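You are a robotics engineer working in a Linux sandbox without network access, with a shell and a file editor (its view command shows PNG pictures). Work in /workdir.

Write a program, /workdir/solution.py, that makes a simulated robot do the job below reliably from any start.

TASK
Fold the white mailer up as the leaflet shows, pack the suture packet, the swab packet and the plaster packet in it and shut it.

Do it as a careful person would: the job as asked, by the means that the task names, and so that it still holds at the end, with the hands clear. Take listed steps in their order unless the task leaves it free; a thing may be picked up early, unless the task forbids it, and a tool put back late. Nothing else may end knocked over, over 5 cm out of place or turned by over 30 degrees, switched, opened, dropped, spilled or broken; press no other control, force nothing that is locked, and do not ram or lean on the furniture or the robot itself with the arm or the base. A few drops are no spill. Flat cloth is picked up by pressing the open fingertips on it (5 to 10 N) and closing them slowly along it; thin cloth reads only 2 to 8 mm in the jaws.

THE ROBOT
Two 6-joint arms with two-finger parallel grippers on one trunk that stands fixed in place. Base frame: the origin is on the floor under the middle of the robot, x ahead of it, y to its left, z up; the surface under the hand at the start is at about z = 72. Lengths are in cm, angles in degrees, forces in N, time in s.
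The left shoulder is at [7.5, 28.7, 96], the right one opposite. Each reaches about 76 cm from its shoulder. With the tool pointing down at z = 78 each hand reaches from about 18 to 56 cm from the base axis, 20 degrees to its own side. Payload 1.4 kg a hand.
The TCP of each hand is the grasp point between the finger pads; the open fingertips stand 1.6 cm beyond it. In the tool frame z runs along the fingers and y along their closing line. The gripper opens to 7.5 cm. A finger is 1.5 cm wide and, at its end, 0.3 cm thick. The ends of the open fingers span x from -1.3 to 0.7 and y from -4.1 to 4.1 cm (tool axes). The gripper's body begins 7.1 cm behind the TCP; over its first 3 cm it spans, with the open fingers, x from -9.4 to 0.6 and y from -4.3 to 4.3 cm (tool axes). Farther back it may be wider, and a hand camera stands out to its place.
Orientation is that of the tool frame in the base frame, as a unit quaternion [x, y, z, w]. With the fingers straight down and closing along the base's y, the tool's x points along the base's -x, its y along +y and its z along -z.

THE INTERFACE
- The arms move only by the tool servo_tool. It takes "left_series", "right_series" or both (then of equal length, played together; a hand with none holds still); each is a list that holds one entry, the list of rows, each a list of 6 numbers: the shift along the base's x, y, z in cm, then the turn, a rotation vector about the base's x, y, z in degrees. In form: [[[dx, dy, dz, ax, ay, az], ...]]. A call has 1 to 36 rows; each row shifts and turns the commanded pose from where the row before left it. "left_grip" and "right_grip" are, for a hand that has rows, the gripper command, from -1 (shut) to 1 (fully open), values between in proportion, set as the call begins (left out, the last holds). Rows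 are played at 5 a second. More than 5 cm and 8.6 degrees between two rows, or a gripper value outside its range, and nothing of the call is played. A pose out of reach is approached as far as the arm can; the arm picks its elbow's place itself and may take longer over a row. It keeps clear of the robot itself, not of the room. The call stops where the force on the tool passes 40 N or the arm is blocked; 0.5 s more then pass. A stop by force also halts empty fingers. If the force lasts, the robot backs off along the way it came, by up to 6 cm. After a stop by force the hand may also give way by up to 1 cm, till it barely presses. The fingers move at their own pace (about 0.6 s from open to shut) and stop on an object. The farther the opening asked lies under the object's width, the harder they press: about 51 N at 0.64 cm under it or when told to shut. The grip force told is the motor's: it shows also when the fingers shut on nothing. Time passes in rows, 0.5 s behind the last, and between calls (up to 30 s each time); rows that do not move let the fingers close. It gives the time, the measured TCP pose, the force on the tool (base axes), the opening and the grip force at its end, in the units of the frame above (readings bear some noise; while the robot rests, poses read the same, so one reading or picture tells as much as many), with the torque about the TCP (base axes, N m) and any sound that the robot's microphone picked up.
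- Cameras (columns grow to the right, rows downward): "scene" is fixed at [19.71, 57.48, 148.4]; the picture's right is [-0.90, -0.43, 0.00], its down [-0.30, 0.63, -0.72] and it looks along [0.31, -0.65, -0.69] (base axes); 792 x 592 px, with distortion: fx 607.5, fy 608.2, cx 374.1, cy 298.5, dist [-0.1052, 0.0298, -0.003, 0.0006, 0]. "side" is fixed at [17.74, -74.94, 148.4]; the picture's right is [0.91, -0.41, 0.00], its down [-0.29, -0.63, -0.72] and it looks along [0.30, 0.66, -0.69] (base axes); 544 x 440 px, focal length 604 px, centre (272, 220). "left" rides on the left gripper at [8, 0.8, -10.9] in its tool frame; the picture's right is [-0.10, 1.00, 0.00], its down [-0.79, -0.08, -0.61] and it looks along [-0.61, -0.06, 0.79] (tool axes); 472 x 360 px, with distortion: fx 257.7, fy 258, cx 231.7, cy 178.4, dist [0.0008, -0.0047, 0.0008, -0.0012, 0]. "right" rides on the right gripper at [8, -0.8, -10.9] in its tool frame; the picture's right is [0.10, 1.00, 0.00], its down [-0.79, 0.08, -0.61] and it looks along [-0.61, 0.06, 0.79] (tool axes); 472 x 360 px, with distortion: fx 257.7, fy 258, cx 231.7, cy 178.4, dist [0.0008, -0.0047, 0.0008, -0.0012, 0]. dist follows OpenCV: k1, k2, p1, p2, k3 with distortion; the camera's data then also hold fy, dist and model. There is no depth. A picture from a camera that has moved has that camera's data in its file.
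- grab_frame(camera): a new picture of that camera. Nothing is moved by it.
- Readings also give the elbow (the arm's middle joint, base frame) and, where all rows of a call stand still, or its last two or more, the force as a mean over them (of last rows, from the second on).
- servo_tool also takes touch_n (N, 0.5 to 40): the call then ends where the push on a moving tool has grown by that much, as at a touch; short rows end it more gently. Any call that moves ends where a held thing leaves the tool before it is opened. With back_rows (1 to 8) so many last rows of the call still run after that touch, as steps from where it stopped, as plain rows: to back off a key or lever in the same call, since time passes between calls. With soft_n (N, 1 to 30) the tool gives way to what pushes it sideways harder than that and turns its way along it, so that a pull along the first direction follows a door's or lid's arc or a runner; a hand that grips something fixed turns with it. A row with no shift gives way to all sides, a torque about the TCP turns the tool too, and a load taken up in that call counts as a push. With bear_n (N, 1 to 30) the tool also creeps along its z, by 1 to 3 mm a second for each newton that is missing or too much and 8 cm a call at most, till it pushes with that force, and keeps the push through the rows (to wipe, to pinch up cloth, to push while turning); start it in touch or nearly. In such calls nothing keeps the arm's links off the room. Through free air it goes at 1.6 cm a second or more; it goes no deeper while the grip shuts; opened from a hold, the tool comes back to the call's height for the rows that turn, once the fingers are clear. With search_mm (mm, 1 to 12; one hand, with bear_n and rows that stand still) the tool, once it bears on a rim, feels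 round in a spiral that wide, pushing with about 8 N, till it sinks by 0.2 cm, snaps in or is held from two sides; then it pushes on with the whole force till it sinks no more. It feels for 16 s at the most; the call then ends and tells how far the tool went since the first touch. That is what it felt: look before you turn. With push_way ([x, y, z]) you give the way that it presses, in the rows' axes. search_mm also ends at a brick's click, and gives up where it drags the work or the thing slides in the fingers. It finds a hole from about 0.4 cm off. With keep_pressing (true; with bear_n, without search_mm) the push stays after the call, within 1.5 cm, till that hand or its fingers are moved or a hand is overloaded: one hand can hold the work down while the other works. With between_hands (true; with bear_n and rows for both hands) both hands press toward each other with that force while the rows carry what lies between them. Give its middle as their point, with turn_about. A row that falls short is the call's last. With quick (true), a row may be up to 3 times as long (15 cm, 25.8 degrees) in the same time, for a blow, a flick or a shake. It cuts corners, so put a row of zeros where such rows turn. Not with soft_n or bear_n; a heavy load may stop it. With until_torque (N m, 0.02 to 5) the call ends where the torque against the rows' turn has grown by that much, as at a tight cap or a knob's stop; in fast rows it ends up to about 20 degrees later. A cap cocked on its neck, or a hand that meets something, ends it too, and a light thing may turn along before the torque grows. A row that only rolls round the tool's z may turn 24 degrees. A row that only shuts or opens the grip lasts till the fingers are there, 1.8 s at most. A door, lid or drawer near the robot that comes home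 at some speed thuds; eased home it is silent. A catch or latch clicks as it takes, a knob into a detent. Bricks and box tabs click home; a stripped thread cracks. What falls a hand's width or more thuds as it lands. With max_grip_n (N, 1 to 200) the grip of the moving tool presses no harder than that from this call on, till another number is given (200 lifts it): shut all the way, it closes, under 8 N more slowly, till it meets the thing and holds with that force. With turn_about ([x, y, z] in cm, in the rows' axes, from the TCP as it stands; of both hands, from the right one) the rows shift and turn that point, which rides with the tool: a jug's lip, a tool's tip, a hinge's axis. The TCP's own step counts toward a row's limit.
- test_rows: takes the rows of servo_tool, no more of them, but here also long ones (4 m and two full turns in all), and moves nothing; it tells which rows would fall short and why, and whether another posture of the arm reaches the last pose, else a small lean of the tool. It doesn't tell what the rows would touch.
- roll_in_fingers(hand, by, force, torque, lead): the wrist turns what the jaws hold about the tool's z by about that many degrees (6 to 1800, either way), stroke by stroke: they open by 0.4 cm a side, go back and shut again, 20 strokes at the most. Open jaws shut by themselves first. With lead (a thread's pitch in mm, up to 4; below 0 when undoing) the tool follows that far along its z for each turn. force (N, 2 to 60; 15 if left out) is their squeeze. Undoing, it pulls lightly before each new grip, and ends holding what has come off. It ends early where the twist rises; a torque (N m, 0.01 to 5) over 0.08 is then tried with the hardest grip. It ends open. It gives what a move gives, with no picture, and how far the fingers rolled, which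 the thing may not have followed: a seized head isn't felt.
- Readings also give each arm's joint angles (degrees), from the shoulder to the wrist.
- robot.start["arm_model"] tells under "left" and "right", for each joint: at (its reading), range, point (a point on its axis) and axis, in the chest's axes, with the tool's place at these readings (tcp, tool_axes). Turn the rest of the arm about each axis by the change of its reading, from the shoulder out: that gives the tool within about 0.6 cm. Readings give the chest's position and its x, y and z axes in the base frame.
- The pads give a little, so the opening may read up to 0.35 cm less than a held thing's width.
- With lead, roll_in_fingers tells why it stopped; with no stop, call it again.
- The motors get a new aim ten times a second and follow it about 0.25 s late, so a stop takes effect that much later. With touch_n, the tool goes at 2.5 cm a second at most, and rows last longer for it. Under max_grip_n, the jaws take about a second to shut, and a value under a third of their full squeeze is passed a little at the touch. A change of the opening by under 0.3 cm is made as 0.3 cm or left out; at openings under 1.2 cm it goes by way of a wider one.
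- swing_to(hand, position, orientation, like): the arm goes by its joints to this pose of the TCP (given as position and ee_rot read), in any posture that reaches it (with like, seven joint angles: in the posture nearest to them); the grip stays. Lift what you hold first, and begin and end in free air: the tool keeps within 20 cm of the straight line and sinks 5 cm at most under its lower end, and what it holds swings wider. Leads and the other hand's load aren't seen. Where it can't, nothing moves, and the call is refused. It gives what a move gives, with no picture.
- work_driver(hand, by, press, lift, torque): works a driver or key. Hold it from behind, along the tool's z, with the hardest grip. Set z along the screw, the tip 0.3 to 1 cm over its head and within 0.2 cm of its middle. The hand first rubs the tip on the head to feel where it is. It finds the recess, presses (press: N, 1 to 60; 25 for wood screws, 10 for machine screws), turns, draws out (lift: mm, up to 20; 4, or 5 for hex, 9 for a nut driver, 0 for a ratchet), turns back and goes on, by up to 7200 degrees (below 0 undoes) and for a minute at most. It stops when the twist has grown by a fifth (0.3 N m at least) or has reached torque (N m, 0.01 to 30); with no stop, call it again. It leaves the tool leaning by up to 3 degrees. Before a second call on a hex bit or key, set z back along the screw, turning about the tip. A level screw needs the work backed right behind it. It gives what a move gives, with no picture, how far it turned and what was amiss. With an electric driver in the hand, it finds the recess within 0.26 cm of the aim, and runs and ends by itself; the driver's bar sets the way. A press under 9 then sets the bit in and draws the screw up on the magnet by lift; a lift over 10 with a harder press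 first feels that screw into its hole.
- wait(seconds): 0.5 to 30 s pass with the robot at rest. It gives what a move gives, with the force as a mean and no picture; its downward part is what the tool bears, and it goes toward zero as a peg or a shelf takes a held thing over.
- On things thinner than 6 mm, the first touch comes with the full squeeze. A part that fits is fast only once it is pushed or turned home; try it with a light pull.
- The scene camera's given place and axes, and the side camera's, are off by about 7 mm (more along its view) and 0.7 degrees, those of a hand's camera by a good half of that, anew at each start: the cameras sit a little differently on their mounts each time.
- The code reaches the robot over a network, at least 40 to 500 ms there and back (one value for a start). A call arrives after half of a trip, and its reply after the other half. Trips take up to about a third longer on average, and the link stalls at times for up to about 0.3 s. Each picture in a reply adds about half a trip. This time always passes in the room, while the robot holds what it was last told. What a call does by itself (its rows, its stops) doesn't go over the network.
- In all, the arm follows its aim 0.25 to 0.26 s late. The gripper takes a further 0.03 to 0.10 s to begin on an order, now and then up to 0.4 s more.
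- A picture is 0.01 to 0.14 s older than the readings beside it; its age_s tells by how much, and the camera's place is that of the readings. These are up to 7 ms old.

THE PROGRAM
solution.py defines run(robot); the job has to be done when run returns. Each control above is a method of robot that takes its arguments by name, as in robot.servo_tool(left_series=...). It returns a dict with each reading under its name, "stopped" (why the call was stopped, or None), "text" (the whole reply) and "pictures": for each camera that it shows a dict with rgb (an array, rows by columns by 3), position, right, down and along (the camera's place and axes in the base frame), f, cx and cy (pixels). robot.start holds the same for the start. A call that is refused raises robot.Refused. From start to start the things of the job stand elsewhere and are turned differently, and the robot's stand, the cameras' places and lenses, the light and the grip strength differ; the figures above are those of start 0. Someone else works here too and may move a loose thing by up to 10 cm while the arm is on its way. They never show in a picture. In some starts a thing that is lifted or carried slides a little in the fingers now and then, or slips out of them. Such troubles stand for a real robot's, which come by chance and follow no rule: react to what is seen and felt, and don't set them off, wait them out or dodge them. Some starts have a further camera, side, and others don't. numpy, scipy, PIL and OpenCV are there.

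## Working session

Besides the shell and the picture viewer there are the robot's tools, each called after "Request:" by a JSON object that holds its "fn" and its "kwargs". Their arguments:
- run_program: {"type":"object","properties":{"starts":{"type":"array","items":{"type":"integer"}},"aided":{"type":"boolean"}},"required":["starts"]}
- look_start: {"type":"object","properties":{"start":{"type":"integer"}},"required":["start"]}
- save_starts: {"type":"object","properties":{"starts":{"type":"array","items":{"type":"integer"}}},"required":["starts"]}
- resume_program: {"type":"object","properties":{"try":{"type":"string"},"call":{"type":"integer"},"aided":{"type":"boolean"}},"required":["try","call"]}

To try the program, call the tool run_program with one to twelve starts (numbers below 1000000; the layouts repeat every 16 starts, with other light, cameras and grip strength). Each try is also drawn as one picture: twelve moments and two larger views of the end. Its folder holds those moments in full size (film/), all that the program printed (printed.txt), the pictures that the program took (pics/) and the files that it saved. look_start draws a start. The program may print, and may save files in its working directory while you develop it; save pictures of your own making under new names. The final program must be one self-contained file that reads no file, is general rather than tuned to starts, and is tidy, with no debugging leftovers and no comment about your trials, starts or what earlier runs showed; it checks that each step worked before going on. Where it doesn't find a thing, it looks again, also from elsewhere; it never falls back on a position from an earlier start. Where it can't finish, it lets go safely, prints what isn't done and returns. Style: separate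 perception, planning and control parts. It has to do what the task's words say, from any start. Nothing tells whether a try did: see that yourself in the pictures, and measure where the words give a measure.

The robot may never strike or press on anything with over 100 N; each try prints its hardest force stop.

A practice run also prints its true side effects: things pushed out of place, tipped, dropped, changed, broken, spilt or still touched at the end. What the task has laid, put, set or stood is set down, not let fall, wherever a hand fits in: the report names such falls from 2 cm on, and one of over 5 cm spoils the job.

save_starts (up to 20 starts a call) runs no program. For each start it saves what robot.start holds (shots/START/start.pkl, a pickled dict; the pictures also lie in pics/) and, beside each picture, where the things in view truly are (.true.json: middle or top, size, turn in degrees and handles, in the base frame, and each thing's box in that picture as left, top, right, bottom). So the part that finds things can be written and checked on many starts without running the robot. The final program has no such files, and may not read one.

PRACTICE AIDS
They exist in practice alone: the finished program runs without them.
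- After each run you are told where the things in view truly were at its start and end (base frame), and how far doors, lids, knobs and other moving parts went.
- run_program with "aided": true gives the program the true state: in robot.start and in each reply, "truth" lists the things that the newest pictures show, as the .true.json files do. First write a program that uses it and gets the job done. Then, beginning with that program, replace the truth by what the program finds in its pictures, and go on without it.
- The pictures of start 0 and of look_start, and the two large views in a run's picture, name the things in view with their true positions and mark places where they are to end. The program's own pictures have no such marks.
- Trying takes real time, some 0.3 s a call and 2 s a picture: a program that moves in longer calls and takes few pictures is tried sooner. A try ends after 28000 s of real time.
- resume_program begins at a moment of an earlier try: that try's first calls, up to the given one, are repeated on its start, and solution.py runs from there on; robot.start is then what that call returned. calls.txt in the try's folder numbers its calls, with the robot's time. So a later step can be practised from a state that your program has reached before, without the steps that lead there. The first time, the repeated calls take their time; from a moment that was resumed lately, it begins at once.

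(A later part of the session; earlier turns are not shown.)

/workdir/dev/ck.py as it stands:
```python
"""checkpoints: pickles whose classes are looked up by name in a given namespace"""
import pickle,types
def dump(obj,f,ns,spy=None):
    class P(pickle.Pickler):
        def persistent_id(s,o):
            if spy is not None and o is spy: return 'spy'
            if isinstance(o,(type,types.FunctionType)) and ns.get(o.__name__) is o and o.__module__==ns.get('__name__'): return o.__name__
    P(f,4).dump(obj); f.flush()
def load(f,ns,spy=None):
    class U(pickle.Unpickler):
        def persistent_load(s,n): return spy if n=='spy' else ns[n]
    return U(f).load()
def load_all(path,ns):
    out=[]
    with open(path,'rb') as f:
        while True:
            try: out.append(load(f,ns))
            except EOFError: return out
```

```bash
cd /workdir && cat src/60_moves.py
```

```text
# ======================================================================================
# Control: the moves of the hands on the mailer and the packets
# ======================================================================================

SIDE_WALL_U = -1.5      # where the fingers work on a side wall, clear of the standing lid


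class Moves:
    def __init__(self, robot):
        self.crew = Crew(robot)
        self.mailer, self.pins = None, {}

    def place(self, side):
        return Place(self.mailer, side)

    def pinch_fold(self, side, crease, camera, way, length, now, tilt=48, pitch=(0, 0), most_inset=2.0, bite=19):
        """Straddles a flap, one finger on the card inside its crease and one behind its edge, and rolls it up."""
        crew, at, hand = self.crew, self.place(side), self.crew.hands[side]
        inward = way * about_z(camera)[:, 1]
        inset = np.clip(OPEN - 0.45 - length * cosd(now) - CARD * sind(now), 0, most_inset)
        root, flat = np.array([*crease, CARD]) + inset * inward, now < 5

        def pressing(share, opening, force=24, pace=STEADY, dip=0):
            turn = posture(camera, np.interp(share, (0, 1), pitch), way * (share * tilt - dip))
            return at(root, turn, pace, force * DOWN, fingertip(turn, way, opening))

        first = pressing(0, OPEN, 0, SLOW, dip=4 if flat else -1)
        crew.swing(raised(first, 8), openings={side: OPEN})
        crew.approach(raised(first, 1.5))
        crew.follow(first, replace(first, push=24 * DOWN))
        root[:2] = at.local(hand.point(first.at))[:2]
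        crew.follow(pressing(0, OPEN - 0.6, pace=0.1, dip=4 if flat else -1), openings={side: 0}, max_grip_n=bite if flat else 9, rest=3)
        if now < 20:
            crew.follow(pressing(0.5, hand.opening - 0.3), pressing(1, hand.opening - 0.8, 16))
        else:
            for share in (0.17, 0.33, 0.5, 0.67, 0.83, 1, 1, 1, 1, 1):
                narrower = max(hand.opening - 0.9, 0)
                crew.follow(pressing(share, max(hand.opening - 0.5, 0), 24 - 8 * share), openings={side: narrower}, max_grip_n=12)
        for share, force in ((0.9, 5), (0.7, 2), (0.4, 0)):
            wider = min(hand.opening + 2, OPEN)
            crew.follow(pressing(share, wider, force, 2), openings={side: wider}, max_grip_n=200)
            root += 0.3 * inward
        crew.follow(raised(pressing(0.2, OPEN, 0), 1.5), raised(pressing(0.1, OPEN, 0, 2), 9), openings={side: OPEN})
        self.stand_by(side)

    def stand_by(self, *sides):
        mailer = facing_robot(self.mailer, 8)
        self.crew.swing(*(standby(Place(mailer, side)) for side in sides), openings=dict.fromkeys(sides, OPEN))

    def pin(self, side, point, turn, force=20, opening=0):
        """Holds the mailer down with the fingertips."""
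        crew, at = self.crew, self.place(side)
        goal = at(point, turn, SLOW, at=lowest(turn))
        crew.swing(raised(goal, 12), openings={side: opening})
        crew.approach(replace(raised(goal, 1.5), pace=STEADY))
        crew.follow(goal, replace(goal, push=force * DOWN))
        self.pins[side] = point, turn, goal.at, force

    def unpin(self, side):
        _, turn, corner, _ = self.pins.pop(side)
        at = self.place(side)
        goal = at(at.local(self.crew.hands[side].point(corner)), turn, SLOW, at=corner)
        self.crew.follow(goal, raised(goal, 1.5), replace(raised(goal, 12), pace=FAST))
        self.stand_by(side)

    @contextmanager
    def pinned(self, side, *how):
        self.pin(side, *how)
        yield
        self.unpin(side)

    def push_along(self, there, back):
        side = there[0].side
        self.crew.swing(there[0], openings={side: 0})
        self.crew.follow(*there, rest=4)
        self.crew.follow(*back)
        self.stand_by(side)

    def drag(self, side, poses):
        """Presses the fingertips on the middle of the flat blank and slides it through these poses."""
        turn = posture(145 + side * (poses[-1].yaw - poses[0].yaw) / 2)
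        self.pin(side, MIDDLE, turn, 10, OPEN)
        way = [Place(pose, side)(MIDDLE, turn, 0.8, at=lowest(turn)) for pose in poses]
        for before, goal in zip(way, way[1:]):
            step = goal.point - before.point
            goal.push = 9 * DOWN + 3 * step / (np.linalg.norm(step) + 0.05)
        self.mailer = poses[-1].moved_to(poses[-1].x, poses[-1].y, wrapped(poses[-1].yaw))
        self.crew.follow(*way[1:], replace(way[-1], push=3 * DOWN))
        self.unpin(side)

    def look_from(self, *poses):
        """The views of the hands' cameras from these poses."""
        views = []
        for goal in poses:
            self.crew.swing(goal, openings={goal.side: OPEN})
            views.append(self.crew.look(goal.side))
        return views

    def hold_ears(self, side, force=10):
        """Presses the edges of the open fingers on both ears. Gives a move that draws the walls to some folds by them."""
        crew, at, hand = self.crew, self.place(side), self.crew.hands[side]
        first, opening = on_ears(at, (90, 90), 0)
        crew.swing(at((-4, 19, 16), posture(180, 10, -30)), at((-2, 14, 11), EDGES_DOWN), openings={side: opening})
        crew.approach(replace(raised(first, 1.2), pace=STEADY))
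        crew.follow(first, replace(first, push=0.7 * force * DOWN))
        higher = np.clip(hand.point(EDGE)[2] - first.point[2], -0.5, 0.5)

        def draw(walls, share=1.0):
            goal, width = on_ears(at, walls, share)
            crew.follow(replace(raised(goal, higher), push=force * DOWN), openings={side: width}, max_grip_n=15)

        return draw

    def let_go_of_ears(self, side):
        at, hand = self.place(side), self.crew.hands[side]
        goal = at(at.local(hand.point(EDGE)), EDGES_DOWN, SLOW, at=EDGE)
        self.crew.follow(goal, replace(raised(goal, 3), pace=STEADY), at((-2, 14, 11), EDGES_DOWN, 2))
        self.crew.swing(at((-4, 19, 16), posture(180, 10, -30)))
        self.stand_by(side)

    def lift_side_wall(self, side):
        """Takes the inner wall by its faces and lifts it, which raises the outer wall."""
        crew, at = self.crew, self.place(side)
        outer, top, inner = (part(side, name) for name in ("outer wall", "wall top", "inner wall"))
        now, bent = self.mailer.folds[outer], self.mailer.bend(side)

        def at_wall(rise, bend, lever, gap=0.0, opening=0.0, pace=STEADY):
            turn = posture(180, 28, max(rise + bend, 35) - 90)
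            point = at.behind(inner, (SIDE_WALL_U, 16.3 + lever), gap, {outer: rise, top: 0, inner: bend})
            return at(np.maximum(point, [-np.inf, -np.inf, 0.7]), turn, pace, at=fingertip(turn, -1, opening))

        bend = max(bent, 35 - now)
        first = at_wall(now, bent, 8.5, 1.5, 3.2)
        crew.swing(raised(first, 6), openings={side: 3.2})
        crew.approach(raised(first, 1.5))
        crew.follow(first, at_wall(now, bent, 5.2, 1.2, 3.2), at_wall(now, bend, 4.5, 0, 3.2), at_wall(now, bend, 2.5, 0, 3.2))
        crew.follow(at_wall(now + 12, bend, 2.5, opening=0.3), openings={side: 0}, max_grip_n=12, rest=3)
        if crew.hands[side].opening < 0.1:
            raise Trouble("the inner wall is not between the fingers")
        most = np.clip(105 - bent, 50, 72)
        crew.follow(*(at_wall(rise, np.interp(rise, (15, most), (bend, max(bent, 20))), 2.5, opening=0.3)
                      for rise in steps(min(now + 20, most), most, 10)))
        crew.follow(at_wall(40, max(bent, 15), 3.5, 0.5, 4), openings={side: 4}, max_grip_n=200)
        crew.follow(at_wall(40, max(bent, 15), 9, 1.5, 4, 2))
        self.stand_by(side)

    def astride(self, side, v, z, force=0):
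        """Waypoint of fingers on both sides of a side wall."""
        return self.place(side)((SIDE_WALL_U, v, z), posture(180, 28), 0.7, force * DOWN)

    def roll_side_wall(self, side):
        """Pushes the outer wall upright, then rolls the inner wall over the ears and down inside."""
        crew, at = self.crew, self.place(side)
        outer, top, inner = (part(side, name) for name in ("outer wall", "wall top", "inner wall"))
        now, bent = self.mailer.folds[outer], self.mailer.bend(side)

        def pushing(rise, bend, lever, gap, lean, opening=0):
            turn = posture(180, 28, -lean)
            point = at.behind(inner, (SIDE_WALL_U, 16.3 + lever), gap, {outer: rise, top: bend / 3, inner: 2 * bend / 3})
            return at(np.maximum(point, [-np.inf, -np.inf, 0.9]), turn, at=fingertip(turn, 1, opening))

        crew.swing(pushing(now, bent, 9, 3.5, 45), openings={side: 0})
        crew.follow(replace(pushing(now, bent, 1, 2, 45), pace=2), pushing(max(now + 8, 65), bent, 1, 0.3, 42))
        crew.follow(pushing(68, bent, 1, 0.3, 36, 3.5), openings={side: 3.5})
        crew.follow(pushing(75, bent, 1, 0.3, 30, 7), openings={side: 7})
        crew.follow(pushing(90, bent, 1, 0.1, 28, 7), pushing(90, bent + 15, 3, 0.1, 25, 7),
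                    pushing(90, max(bent + 15, 60), 4.3, 0.1, 22, 7),
                    pushing(90, max(bent + 15, 78), 4.5, 0.1, 18, 7), pushing(90, max(bent + 15, 95), 4.5, 0, 12, 7))
        crew.follow(pushing(88, 118, 4.5, 0, 6, 5.8), openings={side: 5.8})
        crew.follow(self.astride(side, 7.5, 3.2), openings={side: 5}, max_grip_n=12)
        crew.follow(self.astride(side, 7.8, 2), openings={side: 4.2})

    def seat_side_wall(self, side):
        """Squeezes the two layers of a side wall together and presses them down, so that the tabs click home."""
        crew, hand = self.crew, self.crew.hands[side]
        crew.follow(self.astride(side, 8.3, 1.3), openings={side: 3.2})
        crew.follow(self.astride(side, 8.7, 1.3), openings={side: 2}, max_grip_n=30)
        for _ in range(4):
            crew.follow(self.astride(side, 9, 1.4), openings={side: 0}, max_grip_n=45, rest=4)
            if hand.opening < 1.15:
                break
            crew.follow(self.astride(side, 9, 1.4, 10), self.astride(side, 9, 1.7))
        crew.grip(side, 0, 10, rest=2)
        crew.follow(self.astride(side, 9, 1.2, 24), rest=2)
        crew.follow(self.astride(side, 9, 1.4))
        for opening, v in ((3.5, 8.7), (5.5, 8.5), (OPEN, 8.5)):
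            crew.follow(self.astride(side, v, 2.8), openings={side: opening}, max_grip_n=200)
        crew.follow(self.astride(side, 8.5, 7), self.astride(side, 9, 11), replace(self.astride(side, 14, 14), pace=FAST))

    def slide(self, side, poses):
        """Takes the standing front wall between the fingers and slides the mailer through these poses."""
        crew, at = self.crew, self.place(side)
        point = at.behind("front wall", (-9.6, 3), -CARD / 2, {})
        turn = posture(90, 15, 90 - self.mailer.folds["front wall"])
        crew.swing(at(point + [0, 3, 9], turn), openings={side: 5})
        crew.approach(at(point + [0, 0, 4], turn, 2), at(point, turn))
        crew.grip(side, 0, 25)
        self.mailer = poses[-1]
        crew.follow(*(Place(pose, side)(point, turn) for pose in poses[::2]), self.place(side)(point, turn))
        crew.grip(side, 5, rest=2)
        crew.follow(self.place(side)(point + [0, 0, 4], turn), self.place(side)(point + [0, 3, 9], turn, FAST))
        self.stand_by(side)

    def check_hold(self, side, packet):
        if abs(self.crew.hands[side].opening - packet.width) > 0.8:
            raise Trouble(f"the {packet.name} is not in the fingers")

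    def take_packet(self, packet, grasp):
        crew = self.crew
        crew.approach(replace(backed(grasp, 3), pace=2))
        crew.follow(grasp)
        crew.grip(grasp.side, 0, 10)
        self.check_hold(grasp.side, packet)
        crew.follow(raised(grasp, 4))
        self.check_hold(grasp.side, packet)

    def set_down(self, packet, goal):
        crew = self.crew
        crew.approach(replace(raised(goal, 4), pace=2))
        self.check_hold(goal.side, packet)
        crew.follow(goal)
        crew.grip(goal.side, OPEN, 10, rest=2)
        crew.follow(raised(goal, 3), replace(backed(goal, 9), pace=2))

    def rake(self, side, packet):
        """Draws a packet that is too far off toward the hand's shoulder."""
        x, y, _ = [packet.x, packet.y, 0] - self.crew.hands[side].arm.points[0]
        at, turn = Place(Mailer(packet.x, packet.y, np.degrees(np.arctan2(y, x))), side), posture(180, 44)
        far = max(at.local(corner)[0] for corner in packet.corners())
        behind, near = at((far + 2, 0, 0.8), turn), at((far - 9, 0, 0.8), turn)
        self.crew.swing(backed(raised(behind, 4), 8), raised(behind, 4), openings={side: 3})
        self.crew.follow(behind, near, raised(near, 8))
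        x, y, _ = at((-9, 0, 0), turn).point
        return replace(packet, x=x, y=y)

    def put_in(self, side, packet, pitch):
        """Lays the packet that a hand holds into the box, at its level."""
        crew, at, turn = self.crew, self.place(side), posture(90, max(pitch, -5), 17)
        above = at((-1, 0.5, 11), turn, 2, at=PADS)
        crew.swing(at((-3, 27, 11), turn, at=PADS))
        self.check_hold(side, packet)
        crew.approach(above)
        self.check_hold(side, packet)
        crew.follow(at((1.2, 0.5, 1.9 + packet.level), turn, at=PADS))
        crew.grip(side, packet.width + 0.8, 10, rest=2)
        crew.follow(replace(above, pace=STEADY))

    def look_inside(self, side):
        crew, at, turn = self.crew, self.place(side), posture(90, 13, 15)
        crew.follow(at((-1.5, 0.5, 12), turn, 2, at=PADS), openings={side: 5.5}, max_grip_n=200)
        view = crew.look(side)
        crew.follow(at((-3, 16, 14), turn, FAST, at=PADS))
        return view

    def on_tuck_flap(self, side, fold, lid=None, gap=0.0, push=(0, 0, 0), pace=STEADY):
        """Waypoint of fingers that hold the tuck flap from above, if it and the lid were folded so."""
        at, folds = self.place(side), self.mailer.folds
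        lid = folds["lid"] if lid is None else lid
        point = at.behind("tuck flap", (23.3 + gap, 2), -CARD / 2, {"tuck flap": fold, "lid": lid})
        return at(point, posture(90, 15, folds["back wall"] + lid + fold - 90), pace, push)

    def hold_lid(self, side):
        crew, now = self.crew, self.mailer.folds["tuck flap"]
        above = self.on_tuck_flap(side, now, gap=6.5)
        crew.swing(self.place(side)((0, 16, 26), posture(90, 15)), above, openings={side: 5})
        crew.approach(above)
        crew.follow(self.on_tuck_flap(side, now))
        crew.grip(side, 0, 40)
        if crew.hands[side].opening < 0.1:
            raise Trouble("the tuck flap is not between the fingers")
        crew.follow(self.on_tuck_flap(side, now, push=8 * DOWN))

    def let_go_of_lid(self, side, fold, lid=None):
        crew = self.crew
        crew.follow(self.on_tuck_flap(side, fold, lid))
        crew.grip(side, 4, rest=2)
        crew.follow(self.on_tuck_flap(side, fold, lid, 8.5, pace=2))
        crew.swing(self.place(side)((-3, 16, 24), posture(90, 15)))
        self.stand_by(side)

    def bend_tuck_flap(self, side):
        """With the tuck flap in the fingers: folds it, then eases the lid's stiff crease by leaning the lid forward."""
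        now, lid = self.mailer.folds["tuck flap"], self.mailer.folds["lid"]
        self.crew.follow(*(self.on_tuck_flap(side, fold, np.interp(fold, (40, 120), (lid, -28)), push=np.interp(fold, (30, 60), (8, 2)) * DOWN)
                           for fold in [*steps(now, 120, 10), 90, 65]))
        self.crew.follow(*(self.on_tuck_flap(side, 58 - 0.6 * fold, max(fold, lid), push=(-onward, 0, -4))
                           for fold, onward in ((0, 0), (10, 3), (20, 3), (30, 2), (38, 1))))
        self.let_go_of_lid(side, 56, max(16, lid))

    def pin_side_wall(self, side, force=16):
        """Holds the box down with one fingertip on top of a side wall; the other one finds the wall's outer face."""
        crew, at, turn = self.crew, self.place(side), posture(180, 28, -50)
        goal = at((1, 8.85, HEIGHT + CARD), turn, SLOW, at=fingertip(turn, 1, 1.2))
        crew.swing(replace(goal, point=goal.point + at.axes @ [0, 6, 5]), openings={side: 1.2})
        crew.approach(replace(goal, point=goal.point + at.axes @ [0, 1.2, 0.5], pace=STEADY))
        crew.follow(goal, replace(goal, push=(at.axes @ [0, -1, -force])))

    def let_go_of_side_wall(self, side):
        at, hand = self.place(side), self.crew.hands[side]
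        goal = Waypoint(side, hand.point(), hand.pose()[1], np.zeros(3), TIP, SLOW)
        self.crew.follow(goal, *(replace(goal, point=goal.point + at.axes @ shift, pace=pace)
                                 for shift, pace in (([0, 0.8, 0.1], SLOW), ([0, 2.5, 0.6], STEADY), ([0, 7, 5], FAST))),
                         openings={side: 2})
        self.stand_by(side)

    def shut_lid(self, side, v=-1.5, radius=9.55):
        """One finger keeps the tuck flap bent just enough to pass the front wall while the other brings the lid down."""
        crew, at, hand = self.crew, self.place(side), self.crew.hands[side]
        back = self.mailer.folds["back wall"] - 90
        now, bent = back + self.mailer.folds["lid"], self.mailer.folds["tuck flap"]
        hinge = at.behind("lid", (11.72, v), -CARD / 2, {})

        def polar(which):
            u, _, z = at.local(hand.point(fingertip(hand.pose()[1], which, hand.opening) * [1, side, 1])) - hinge
            return np.hypot(u, z), np.degrees(np.arctan2(-u, z))

        def pressing(lid, lean, opening, gap=0.0, force=3):
            turn = posture(90, 15, lean)
            point = at.behind("lid", (17.5, v), gap, {"lid": lid - back})
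            return at(point, turn, 0.6, force * DOWN, fingertip(turn, -1, opening))

        turn, widest = posture(90, 15), 5.8
        over = [at(at.behind("tuck flap", (26.4, v), 0, {"tuck flap": fold, "lid": now - back + 0.15 * (fold - bent)}),
                   turn, 0.6, rotation([0, -30, 0]) @ [0, 0, -2], fingertip(turn, 1, widest)) for fold in steps(bent, 108, 12)]
        first = replace(over[0], push=np.zeros(3))
        crew.swing(replace(first, point=first.point + at.axes @ [0, 12, 2.5]), openings={side: widest})
        crew.approach(replace(raised(first, 2), pace=2))
        crew.follow(first, *over[1:])
        inward, onward = 2.3, 1.5
        for angles in ((52, 60, 68, 75, 81, 85, 85), (75, 70, 70, 81, 85, 85)):
            for angle in angles:
                turn, about_hinge = posture(90, 15, np.clip(angle - 66, 0, 14)), rotation([0, -angle, 0])
                opening = max(hand.opening - 0.4, 4.4)
                crew.follow(at(hinge + about_hinge @ [0, 0, radius], turn, 0.7, about_hinge @ [-onward, 0, -inward],
                               fingertip(turn, 1, opening)), openings={side: opening})
                distance, reached = polar(1)
                inward = np.clip(inward + 1.2 * (distance - radius) - 0.15, -1, 4.5)
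                onward = np.clip(onward + 0.3 * (angle - reached), 0, 7)
            if polar(-1)[1] > 61:
                break
            radius, inward, onward = radius - 0.5, inward + 0.5, 1.5
        else:
            raise Trouble("the lid does not come down")
        crew.follow(pressing(71, 14, 5.4, force=6), openings={side: 5.4})
        crew.follow(pressing(74, 3, 6, force=6), pressing(78, 0, 7, force=6), openings={side: 7})
        self.let_go_of_side_wall(-side)
        crew.follow(pressing(90, 0, 7), pressing(90, 0, 7, force=12), rest=3)
        crew.follow(pressing(90, 0, 7), pressing(90, 0, 7, 2, 0), replace(pressing(90, 0, 7, 10, 0), pace=2))
        self.stand_by(side)

    def back_off(self):
        """Lets go of whatever the hands hold or press, and takes them up and out of the way."""
        self.pins.clear()
        for side, hand in self.crew.hands.items():
            hand.forget_plan()
            here = Waypoint(side, hand.point(), hand.pose()[1], np.zeros(3), TIP, STEADY)
            clear = backed(here, 4)
            clear = replace(raised(clear, max(TABLE_Z + 14 - clear.point[2], 0)), pace=2)
            opening = min(hand.opening + 2.5, OPEN)
            for goal in (here, backed(here, 4), clear):
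                with suppress(Trouble):
                    self.crew.follow(goal, openings={side: opening}, max_grip_n=200)
        for side in sorted(SIDES, key=lambda side: -side * self.crew.hands[side].point()[1]):
            with suppress(Trouble):
                self.stand_by(side)
```

```bash
cd /workdir && cat src/70_job.py dev/hooks.py dev/e7.py build.py
```

```text
# ======================================================================================
# The job
# ======================================================================================

FRONT, BACK, LID, TUCK = "front wall", "back wall", "lid", "tuck flap"
SIDE_PIN = (0, 18, CARD), posture(90, 38), 22, OPEN     # on a side wall that still lies flat
FLOOR_PIN = (-1, 3.6, CARD), posture(90, 30, 8), 15


class Job(Moves):
    def __init__(self, robot):
        super().__init__(robot)
        self.station = None     # the pose (x, y, yaw) in which the mailer is worked on
        self.bare = None        # the cells of the table's map on which a packet may be put
        self.packets = {packet.name: packet for packet in PACKETS}      # those outside the box
        self.stirred = {}       # creases that were worked on since the last survey, and their likely folds

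    def fold(self, name):
        return self.mailer.folds[name]

    def do(self):
        self.achieve("finding the blank", lambda: self.station is not None, self.get_bearings)
        for side in SIDES:
            self.work("creasing an inner wall", lambda: self.mailer.bend(side) > 15, self.crease_inner_wall, side, tries=5)
        self.work("raising the front wall", lambda: self.fold(FRONT) > 72, self.raise_front_wall, tries=8)
        self.work("raising the back wall", lambda: self.fold(BACK) > 70, self.raise_back_wall, tries=5)
        self.station[0] = max(self.station[0], 41)      # leaves the wrists room in front of the trunk
        for side in SIDES:
            self.work("folding the ears in", lambda: not self.open_ears(side), self.fold_ears, side)
        for side in (RIGHT, LEFT):
            self.work("locking a side wall", lambda: self.is_locked(side), self.lock_side_wall, side, tries=5)
        for name in ("plaster packet", "suture packet", "swab packet"):
            self.work(f"packing the {name}", lambda: name not in self.packets, self.pack, name, tries=6)
        self.work("shutting the lid", self.is_shut, self.shut)

    def achieve(self, what, done, step, *arguments, tries=4):
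        """Repeats a step till its result is seen."""
        for _ in range(tries):
            if done():
                return
            try:
                step(*arguments)
            except Trouble as trouble:
                print(f"{what}: {trouble}")
                self.recover()
        if not done():
            raise GiveUp(what)

    def work(self, what, done, step, *arguments, tries=4):
        """The same for a step that needs the mailer at the work place."""
        def in_place():
            self.achieve("laying the mailer straight", self.is_in_place, self.put_in_place)
            step(*arguments)

        self.achieve(what, done, in_place, tries=tries)

    def recover(self):
        if self.station is not None:
            self.back_off()
            with suppress(Trouble):
                self.survey(*SIDES)

    # ---- Looking

    def get_bearings(self):
        """Finds the blank, calibrates the arms and cameras on it, and chooses the work place."""
        crew = self.crew
        crew.swing(*map(parked, SIDES), openings=dict.fromkeys(SIDES, OPEN))
        blank = self.search_blank()
        views = [self.look_from(*calibration_looks(blank, side), parked(side)) for side in SIDES]
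        self.mailer = calibrate_arms([crew.hands[side].arm for side in SIDES], views, blank)
        if self.mailer is None:
            raise Trouble("the hands' cameras disagree about the blank")
        for name in crew.fixed_cameras:
            view = crew.look(name)
            aim_roughly(view, self.mailer, 3.2)
            if fit_edges([view], self.mailer, (8, 5, 3, 3), camera=(1, 1)).support.sum() > 100:
                crew.fixed_poses[name] = view.position, view.axes
        views = self.look_over_table()
        self.bare = bare_table(views, self.mailer)
        edge = max(table_edge(view, self.mailer) for view in views)
        self.bare &= MAP_X > edge + 1
        self.station = np.array([np.clip(edge + HALF_DEPTH + 1, 36, 43), 0, 0])

    def search_blank(self):
        fits = [find_blank(self.crew.look(name)) for name in self.crew.fixed_cameras]
        if max(fit.support.sum() for fit in fits) < 120:
            fits += [find_blank(view) for side in SIDES for view in self.look_from(*table_looks(side))]
        best = max(fits, key=lambda fit: fit.support.sum())
        if best.support.sum() < 60:
            raise Trouble("the blank is not in sight")
        return best.mailer

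    def look_over_table(self):
        """Notes where the packets are that can be seen from afar; gives the views."""
        views = [view for side in SIDES for view in self.look_from(*table_looks(side))]
        views += [self.crew.look(name) for name in self.crew.fixed_poses]
        for name, packet in self.packets.items():
            found, _ = min((find_packet(view, packet) for view in views), key=lambda sighting: sighting[1])
            self.packets[name] = found or replace(packet, x=np.nan)
        return views

    def survey(self, *sides):
        """Measures the mailer's place and folds with the cameras of these hands, which stand by."""
        views = [self.crew.look(side) for side in sides]
        self.mailer = track_mailer(views, self.mailer, self.stirred)
        self.stirred = {}

    # ---- The packets

    def reach_for(self, name):
        """Brings a hand over a packet, till its camera shows the packet where it was expected. Gives the grasp."""
        for _ in range(6):
            if np.isnan(self.packets[name].x):
                self.look_over_table()
            packet = self.packets[name]
            if np.isnan(packet.x):
                raise Trouble(f"the {name} is not in sight")
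            side = LEFT if packet.y > 0 else RIGHT
            arm = self.crew.hands[side].arm
            grasp = packet_grasp(arm, side, packet)
            if grasp is None:
                self.packets[name] = self.rake(side, packet)
                continue
            found, misfit = find_packet(*self.look_from(backed(grasp[0], 9)), packet)
            self.packets[name] = found or replace(packet, x=np.nan)
            if misfit < 0.3 and np.hypot(found.x - packet.x, found.y - packet.y) < 1.5:
                if abs(wrapped(found.yaw - packet.yaw, 180)) < 12:
                    return moved_along(grasp[0], packet, found), grasp[1]
        raise Trouble(f"the {name} can't be reached")

    @contextmanager
    def carrying(self, name):
        """Holds a packet; if the way fails with the packet still in the fingers, it is put back."""
        grasp, pitch = self.reach_for(name)
        packet = self.packets[name]
        try:
            self.take_packet(packet, grasp)
            yield grasp, pitch
        except Trouble:
            if abs(self.crew.hands[grasp.side].opening - packet.width) < 0.8:
                self.crew.swing(raised(grasp, 9))
                self.set_down(packet, grasp)
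            raise

    def move_aside(self, name, needed):
        with self.carrying(name) as (grasp, pitch):
            side, packet = grasp.side, self.packets[name]
            others = [other.corners() for other in self.packets.values() if other.name != name and not np.isnan(other.x)]
            bare = self.bare | cells_under([packet.corners()], 3)
            spot = packet_spot(self.crew.hands[side].arm, side, packet, needed | cells_under(others, 3), bare)
            self.set_down(packet, Place(Mailer(spot.x, spot.y, 90 * side), side)((0, 0.5, 1.3), posture(90, pitch), at=PADS))
            self.packets[name] = spot
        self.crew.swing(parked(side))

    def pack(self, name):
        side, level = LEFT, CARD + PACKET_HEIGHT * (len(PACKETS) - len(self.packets))
        try:
            with self.carrying(name) as (grasp, pitch):
                side = grasp.side
                self.crew.follow(replace(raised(grasp, 9), pace=2))
                self.put_in(side, replace(self.packets[name], level=level), pitch)
        except Trouble as trouble:
            print(f"packing the {name}: {trouble}")
            self.recover()
        if shows_inside(self.look_inside(side), self.mailer, replace(self.packets[name], level=level)):
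            del self.packets[name]
        self.stand_by(*SIDES)
        self.survey(*SIDES)

    # ---- The work place

    def is_in_place(self):
        off = self.mailer.pose - self.station
        return -1 < off[0] < 1.6 and abs(off[1]) < 2.5 and abs(wrapped(off[2])) < 5

    def put_in_place(self):
        needed = needed_room(self.mailer, self.station)
        for name in self.packets:
            self.achieve(f"moving the {name} aside", lambda: not self.is_in_the_way(name, needed), self.move_aside, name, needed)
        self.stand_by(*SIDES)
        self.survey(*SIDES)
        side, poses = LEFT if self.mailer.y > -3 else RIGHT, route(self.mailer, self.station)
        if self.fold(FRONT) > 50:
            self.slide(side, poses)
        else:
            self.crew.swing(parked(-side))
            self.drag(side, poses)
        self.stand_by(*SIDES)
        self.survey(*SIDES)

    def is_in_the_way(self, name, needed):
        packet = self.packets[name]
        return np.isnan(packet.x) or (cells_under([packet.corners()]) & needed).any()

    # ---- Folding

    def crease_inner_wall(self, side):
        """While the wall lies flat: bends it up a little, so that a finger gets under it later."""
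        self.stirred[part(side, "inner wall")] = 22
        self.pinch_fold(side, (0, 16.3), 180, 1, 6.2, self.mailer.bend(side), 48, (5, 10), most_inset=0.6, bite=12)
        self.survey(side)

    def push(self, side, way, name, likely):
        self.stirred[name] = likely
        self.push_along(*way(self.place(side)))
        self.survey(side)

    def raise_front_wall(self):
        now = self.fold(FRONT)
        if now < 42:
            self.stirred[FRONT] = 23 if now < 15 else 80
            self.pinch_fold(LEFT, (-HALF_DEPTH, 5.5), 90, -1, 6.3, now, 48, (0, 20))
            self.survey(*SIDES)
        else:
            with self.pinned(RIGHT, *SIDE_PIN):
                self.push(LEFT, front_wall_way, FRONT, 80)

    def raise_back_wall(self):
        with self.pinned(RIGHT, *SIDE_PIN):
            if self.fold(BACK) < 8:
                self.stirred[BACK] = 15
                self.pinch_fold(LEFT, (HALF_DEPTH, 10.8), 90, 1, 6.0, self.fold(BACK), 42)
                self.survey(LEFT)
            if self.fold(BACK) >= 8:
                self.push(LEFT, back_wall_way, BACK, 78)
        self.survey(*SIDES)

    def open_ears(self, side):
        return [name for name in ("front ear", "back ear") if self.fold(part(side, name)) < 66]

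    def fold_ears(self, side):
        with self.pinned(-side, *(FLOOR_PIN if self.is_locked(-side) else SIDE_PIN)):
            for name in self.open_ears(side):
                self.push(side, front_ear_way if name == "front ear" else back_ear_way, part(side, name), 78)
        self.survey(*SIDES)

    def is_locked(self, side):
        return abs(self.fold(part(side, "outer wall")) - 90) < 10 and self.mailer.bend(side) > 165

    @contextmanager
    def walls_square(self, side):
        """A hand holds the front and back walls square by its side's ears."""
        draw, aims = self.hold_ears(side), np.full(2, 90.0)
        for share in (0.33, 0.67):
            draw(aims, share)
        for _ in range(4):
            draw(aims)
            self.stirred.update({FRONT: 88, BACK: 88})
            self.survey(-side)
            short = 88 - np.array([self.fold(FRONT), self.fold(BACK)])
            if np.abs(short).max() < 2.5:
                break
            aims += np.clip(short, -6, 6)
        else:
            self.let_go_of_ears(side)
            raise Trouble("the walls don't come square")
        yield
        self.let_go_of_ears(side)

    def lock_side_wall(self, side):
        outer, top, inner = (part(side, name) for name in ("outer wall", "wall top", "inner wall"))
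        with self.pinned(-side, *FLOOR_PIN) if self.is_locked(-side) else self.walls_square(-side):
            if self.fold(outer) < 20:
                self.stirred.update({outer: 32, inner: self.fold(inner)})
                self.lift_side_wall(side)
                self.survey(side)
            if self.fold(outer) >= 15:
                self.stirred.update({outer: 90, top: 90, inner: 90})
                self.roll_side_wall(side)
                self.seat_side_wall(side)
                self.stand_by(side)
        self.survey(*SIDES)

    # ---- Shutting

    def is_shut(self):
        return self.fold(BACK) + self.fold(LID) > 174 and self.fold(TUCK) > 75

    def fold_wing(self, side):
        self.hold_lid(-side)
        self.stirred[LID] = self.fold(LID)
        self.push(side, wing_way, part(side, "lid wing"), 94)
        self.let_go_of_lid(-side, self.fold(TUCK))
        self.survey(*SIDES)

    def fold_tuck_flap(self):
        self.hold_lid(LEFT)
        self.pin_side_wall(RIGHT)
        self.stirred.update({LID: 15, TUCK: 54})
        self.bend_tuck_flap(LEFT)
        self.let_go_of_side_wall(RIGHT)
        self.survey(*SIDES)

    def shut(self):
        for side in SIDES:
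            self.work("folding a wing in", lambda: self.fold(part(side, "lid wing")) > 86, self.fold_wing, side)
        self.work("folding the tuck flap", lambda: self.fold(TUCK) > 40, self.fold_tuck_flap)
        self.pin_side_wall(RIGHT)
        self.stirred.update({LID: 91, TUCK: 90})
        self.shut_lid(LEFT)
        self.survey(*SIDES)


def run(robot):
    job = Job(robot)
    try:
        job.do()
        print("The mailer is folded, packed and shut.")
    except GiveUp as step:
        print(f"Not done: {step}, and what comes after it.")
    with suppress(Trouble):
        job.crew.swing(*map(parked, SIDES), openings=dict.fromkeys(SIDES, OPEN))

# ---------------------------------------------------------------- development hooks
import sys,os,inspect,copy; sys.path.insert(0,'/workdir/dev')
import ck
np.set_printoptions(precision=1,suppress=True,linewidth=200)
def short(n): return n.replace('white mailer ','').replace('right ','R').replace('left ','L').replace(' wall','').replace('wall ','').replace('front ear','fe').replace('back ear','be').replace('lid wing','wing').replace(' flap','').replace('outer','out').replace('inner','in')
_rtj=Hand.command_for
def _spy_rtj(self,q,at=TIP,push=np.zeros(3)): self.at=at; return _rtj(self,q,at,push)
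Hand.command_for=_spy_rtj
_look=Crew.look
def _spy_look(self,camera):
    v=_look(self,camera); s=self.robot
    if isinstance(s,Spy):
        w=copy.copy(v); w.rgb=cv2.imencode('.png',np.ascontiguousarray(v.rgb))[1]; w.grey=w.blocked=None; w.hidden=np.packbits(v.hidden>0)
        ck.dump((s.n,camera,w,s.true_mailer() if s.truth else None,s.job.mailer,{k:t for k,t in s.truth.items() if 'packet' in k},dict(s.job.stirred),inspect.stack(0)[2 if '<' in inspect.stack(0)[1].function else 1].function,s.ages()),s.views,globals())
    return v
Crew.look=_spy_look
class Spy:
    def __init__(s,robot):
        s.robot=robot; s.Refused=robot.Refused; s.start=robot.start; s.n=0; s.log=open('log.txt','w'); s.views=open('views.pkl','wb'); s.truth={}; s.shown={}; s.job=None
        s.resumed=robot.start.get('t',1)>0; s.note(s.start)
        if s.resumed:
            run,n=open('/workdir/dev/resume.txt').read().split(); s.n=int(n)
            s.old,s.truth,s.start,s.extra=ck.load(open(f'/workdir/runs/{run}/ck_{n}.pkl','rb'),globals(),s)
    def mark(s,label='',extra=None):
        ck.dump((s.job,s.truth,dict(s.start,pictures={}),extra),open(f'ck_{s.n}.pkl','wb'),globals(),s); s.say(s.n,'MARK',label)
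    def note(s,r):
        for t in r.get('truth') or []: s.truth[t['name']]=dict(t,n=s.n)
    def ages(s): return {n:s.n-s.truth.get('white mailer '+n,{'n':-999})['n'] for n in CREASES}
    def true_mailer(s):
        m=s.truth['white mailer']; f=dict(s.job.mailer.folds) if s.job.mailer else dict.fromkeys(CREASES,0.)
        f.update({n:s.truth['white mailer '+n]['now'] for n in CREASES if 'white mailer '+n in s.truth})
        M=Mailer(*m['centre'][:2],wrapped(m['yaw']+90),f)
        if getattr(s.job,'frame',None) is not None: a,b=s.job.frame; M=M.moved_to(*(b.origin+about_z(b.yaw-a.yaw)@(M.origin-a.origin))[:2],wrapped(M.yaw+b.yaw-a.yaw))
        return M
    def say(s,*a): print(*a,file=s.log,flush=True)
    def __getattr__(s,name):
        def call(**a):
            s.n+=1; r=getattr(s.robot,name)(**a); s.note(r); who=[f.function for f in inspect.stack(0)[1:7] if f.function not in('play','take','<listcomp>','run','_spy_look')][:2]; txt=''
            if 'white mailer' in s.truth:
                m=s.true_mailer(); ch={n:v for n,v in m.folds.items() if abs(v-s.shown.get(n,0))>2}; s.shown.update(ch); tilt=s.truth['white mailer']['tilt']
                txt=f"box {m.x:.1f} {m.y:.1f} {m.yaw:.0f}{' T%d'%tilt if tilt>1 else ''} | "+' '.join(f'{short(n)}={v:.0f}' for n,v in ch.items())
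            else: m=s.job.mailer
            for side,h in s.job.crew.hands.items():
                if h.name+'_series' in a and m is not None:
                    h.read(r); P=Place(m,side)
                    at=getattr(h,'at',TIP); at=at if abs(at[1])<.01 else np.array([at[0],np.sign(at[1])*h.opening/2,at[2]])
                    txt+=f" | {h.name[0]} {P.local(h.point(at))} F{np.round(P.axes.T@-h.force).astype(int)} op{h.opening:.1f}"+(f" g{h.squeeze:.0f}" if h.squeeze>1 and h.opening>.05 else '')
            s.say(f"{s.n} t{r.get('t',0):.0f} {'<'.join(who)}",txt,*[f'{k}:{v}' for k,v in r.items() if not k.startswith(('left_','right_','chest','left joints','right joints','stopped in')) and k not in('text','t','truth','pictures','taken') and v]); return r
        return call
def dev_job(robot):
    spy=Spy(robot); job=spy.job=Job(spy)
    if spy.resumed:
        crew=job.crew; job.__dict__.update(spy.old.__dict__); crew.__dict__.update(job.crew.__dict__); job.crew=crew
    return spy,job

_achieve=Job.achieve
def _spy_achieve(self,what,done,step,*a,tries=4):
    spy=self.crew.robot
    def logged(*a):
        if 'straight' not in what or True: spy.mark(what)
        try: step(*a)
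        except Trouble as e: spy.say(spy.n,'TROUBLE',e); raise
    _achieve(self,what,done,logged,*a,tries=tries)
Job.achieve=_spy_achieve
_bear=Job.get_bearings
def _spy_bear(self):
    _bear(self); spy=self.crew.robot
    if spy.truth:
        t=spy.true_mailer(); self.frame=t,self.mailer
        spy.say(spy.n,'BEARINGS off',self.mailer.pose-t.pose,'station',self.station,list(self.crew.fixed_poses),*[f"{k[:3]} {np.hypot(p.x-spy.truth[k]['centre'][0],p.y-spy.truth[k]['centre'][1]):.1f}" for k,p in self.packets.items() if k in spy.truth])
    for h in self.crew.hands.values(): spy.say('cal',h.arm.errors)
Job.get_bearings=_spy_bear
def run(robot):
    spy,job=dev_job(robot)
    try: job.do(); print('DONE')
    except GiveUp as e: print('GAVE UP',e)
    spy.mark('end')
    with suppress(Trouble): job.crew.swing(*map(parked,SIDES),openings=dict.fromkeys(SIDES,OPEN))
    job.crew.look('scene')
def _true_survey(self,*sides):
    for side in sides: self.crew.look(side)
    if self.fold(BACK)>40 or BACK in self.stirred: self.crew.look('scene')
    self.mailer=self.crew.robot.true_mailer(); self.stirred={}
Job.survey=_true_survey
"""python3 build.py [experiment.py]: solution.py from src/ (with the dev hooks and an experiment if given)."""
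import glob,sys
s=''.join(open(f).read().rstrip('\n')+'\n\n\n' for f in sorted(glob.glob('/workdir/src/[0-9]*.py'))).rstrip('\n')+'\n'
if len(sys.argv)>1: s+=open('/workdir/dev/hooks.py').read()+'\n'+open(sys.argv[1]).read()
open('/workdir/solution.py','w').write(s)
```

```bash
cd /workdir && cat dev/lg.sh dev/st.sh; RUN=runs/049_start1 dev/lg.sh 300 350 | cut -c1-200
```

```text
#!/bin/bash
# lg.sh first [last] : log of the newest run
d=${RUN:-$(ls -td /workdir/runs/*/ | head -1)}
awk -v a=${1:-0} -v b=${2:-9999} '($1>=a && $1<=b) || $1 !~ /^[0-9]/' $d/log.txt | grep -v "look<\|swing<locate\|swing<calib\|^cal " | sed 's/follow<//; s/ \+/ /g; s/\[ /[/g; s/ \]/]/g; s/| |/|/' | cut -c1-260
#!/bin/bash
# st.sh first [last]: only the calls in which the mailer changed, without hand details
/workdir/dev/lg.sh $1 $2 | awk -F'|' '{split($1,a," "); b=a[5]" "a[6]" "a[7]; d=(a[5]-x)^2+(a[6]-y)^2+(a[7]-w)^2/9; f=($2 ~ /=/)?$2:""; s=""; if(match($0,/(heard|stopped|TROUBLE).*/)) s=substr($0,RSTART,90); if(f!=""||d>.8||s!=""){ sub(/<.*/,"",a[3]); printf "%s %s%s%s%s; ",a[1],(a[3]!=p?a[3]" ":""),(d>.8?"["b"]":""),f,s; p=a[3]; if(d>.8){x=a[5];y=a[6];w=a[7]}}} END{print ""}' | sed 's/ \+/ /g; s/ ;/;/g'
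301 MARK locking a side wall
302 t740 swing<hold_ears box 41.3 0.1 -1 | l [-2.1 14.1 10.7] F[-1 1 -2] op7.5
303 t741 swing<hold_ears box 41.3 0.1 -1 | l [-2. 14. 10.7] F[0 0 -2] op7.5
304 t744 approach box 41.3 0.1 -1 | l [1. 9.6 8.1] F[3 -1 -1] op7.5
305 t746 hold_ears box 41.3 0.1 -1 | l [0.9 9.7 6.1] F[4 -1 -8] op7.5
306 t747 draw box 41.3 0.1 -1 | front=77 | l [1.2 9.7 5.9] F[0 -2 -11] op6.3
307 t749 draw box 41.3 0.1 -1 | back=75 lid=-1 Lbe=84 | l [0.4 9.4 5.8] F[3 -3 -15] op4.2
308 t750 draw box 41.3 0.1 -1 | back=90 Lfe=81 Lbe=87 | l [-0.1 9.2 5.4] F[4 -1 -13] op2.4
311 t753 draw box 41.3 0.1 -1 | front=84 back=87 | l [0.2 9.3 5.2] F[-2 -2 -8] op2.0
314 t756 draw box 41.3 0.1 -1 | front=87 | l [0.4 9.3 5.] F[-3 -2 -8] op1.7
317 t761 swing<lift_side_wall box 41.3 0.1 -1 | r [-1.5 24.1 7.8] F[1 1 -2] op3.2
318 t763 approach box 41.3 0.1 -1 | r [-1.4 24.9 2.2] F[1 1 -3] op3.2
319 t766 lift_side_wall box 41.3 0.1 -1 | Rout=3 Rtop=3 Rin=25 | r [-1.8 18.5 1.5] F[0 -2 -2] op3.2
320 t769 lift_side_wall box 41.3 0.1 -1 | Rout=9 Rtop=6 Rin=31 | r [-1.6 18.1 3.4] F[-2 0 0] op0.2 g22
321 t772 lift_side_wall box 41.4 -0.0 -0 | Rfe=86 Rbe=86 Rout=63 Rin=26 | r [-1.7 12.2 9.3] F[3 -4 -1] op0.2 g22
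322 t775 lift_side_wall box 41.4 -0.0 -0 | Rfe=80 Rout=32 Rtop=2 Rin=22 | r [-2.1 17.4 6.8] F[0 0 -2] op4.0
323 t777 lift_side_wall box 41.4 -0.0 -0 | Rin=20 | r [-1.7 21.1 11.2] F[1 1 2] op4.0
324 t780 swing<stand_by box 41.4 -0.0 -0 | r [-3.4 21. 17.8] F[3 -1 1] op7.5
327 t786 swing<roll_side_wall box 41.4 -0.0 -0 | r [-1.2 23.8 8.8] F[1 1 -2] op0.0
328 t790 roll_side_wall box 41.5 -0.0 -0 | Rfe=86 Rout=60 Rin=22 | r [-1.6 13.1 7.4] F[1 -1 3] op0.0
329 t791 roll_side_wall box 41.5 -0.0 -0 | Rout=64 | r [-1.3 12.6 7.9] F[1 -1 3] op3.5
330 t792 roll_side_wall box 41.5 -0.0 -0 | Rout=72 | r [-1.2 11.6 8.3] F[1 -1 2] op7.0
331 t796 roll_side_wall box 41.5 -0.0 -0 | Rfe=90 Rbe=90 Rout=90 Rtop=34 Rin=54 | r [-0.9 4.3 7.6] F[4 -3 -2] op7.0
332 t797 roll_side_wall box 41.5 -0.0 -0 | Rtop=44 Rin=61 | r [-1. 4.4 6.1] F[2 -3 -3] op5.8
333 t799 roll_side_wall box 41.5 -0.0 -0 | Rtop=55 Rin=74 | r [-0.7 6.9 4.] F[2 -3 -3] op4.9
334 t800 roll_side_wall box 41.5 -0.0 -0 | Rout=88 Rin=90 | r [-0.9 7.4 2.6] F[1 1 -4] op4.1
335 t802 seat_side_wall box 41.5 -0.0 -0 | Rin=100 | r [-0.9 7.9 1.9] F[0 2 -3] op3.2
336 t803 seat_side_wall box 41.5 -0.0 -0 | Rin=112 | r [-1. 8.4 1.7] F[-2 2 0] op2.0
337 t805 seat_side_wall box 41.4 0.1 -0 | Rout=90 Rtop=59 Rin=121 | r [-1. 8.9 1.5] F[-3 4 0] op0.8 g39
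338 t806 grip<seat_side_wall box 41.4 0.1 -0 | r [-1. 8.9 1.6] F[-2 3 0] op0.9 g13
339 t809 seat_side_wall box 41.4 0.1 -0 | Rtop=61 | r [-1.4 9. 0.5] F[-3 3 -17] op0.9 g10
340 t811 seat_side_wall box 41.3 -0.1 -1 | r [-1.2 8.8 1.2] F[0 3 0] op0.9 g11
341 t812 seat_side_wall box 41.3 -0.1 -1 | Lbe=84 Rout=88 Rtop=48 Rin=104 | r [-0.9 8.2 3.1] F[0 1 3] op3.5
342 t813 seat_side_wall box 41.3 -0.1 -1 | Rtop=46 Rin=97 | r [-0.9 8.1 3.1] F[1 -1 1] op5.6
343 t815 seat_side_wall box 41.3 -0.1 -1 | Rout=84 Rtop=43 Rin=90 | r [-0.8 8.1 3.3] F[1 -1 1] op7.5
344 t819 seat_side_wall box 41.3 -0.1 -1 | Rtop=34 Rin=70 | r [-0.9 14. 14.3] F[-2 2 1] op7.5
345 t822 swing<stand_by box 41.3 -0.1 -1 | r [-2.5 20.9 18.2] F[0 1 2] op7.5
346 t827 let_go_of_ears box 41.4 -0.1 -1 | front=80 Lfe=78 Lbe=80 | l [-2.4 14.2 10.7] F[-3 0 2] op1.8
347 t832 swing<let_go_of_ears box 41.4 -0.1 -1 | Rfe=78 Rout=50 | l [-4.5 19. 16.] F[0 -1 2] op1.8
348 t835 swing<stand_by box 41.4 -0.1 -1 | Rbe=79 | l [-3.4 21.1 17.9] F[-1 0 2] op7.5
```

```bash
cd /workdir && ls runs | tail -30; grep -n "click" runs/04[2-8]*/log.txt | cut -c1-220
```

```text
023_start3
024_start3
025_start3
026_start3
027_start3
028_start3
029_start3
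030_start3
031_start3
032_start3
033_start3
034_start3
035_start3
036_start3
037_start3
038_start3
039_start3
040_start3
041_start3
042_start3
043_start3
044_start3
045_start3
046_start3
047_start3
048_start3
049_start1
049_start11
049_start14
049_start4
runs/043_start3/log.txt:40:237 t614 follow<side_wall box 41.7 -0.3 -1 | Rtop=82 Rin=99 | r [-1.4  9.5  0.5] F[ -1   0 -22] op0.9 g9 heard:click, click
runs/044_start3/log.txt:47:243 t632 follow<side_wall box 41.8 -0.3 1 | Rtop=82 Rin=99 | r [-1.2  9.5  0.6] F[ -2   1 -18] op0.9 g11 heard:click, click
runs/044_start3/log.txt:93:285 t723 follow<side_wall box 41.8 -0.5 0 | front=89 Ltop=83 Lin=98 | l [-1.4  9.1  0.4] F[ -3   1 -18] op0.9 g10 heard:click, click
```

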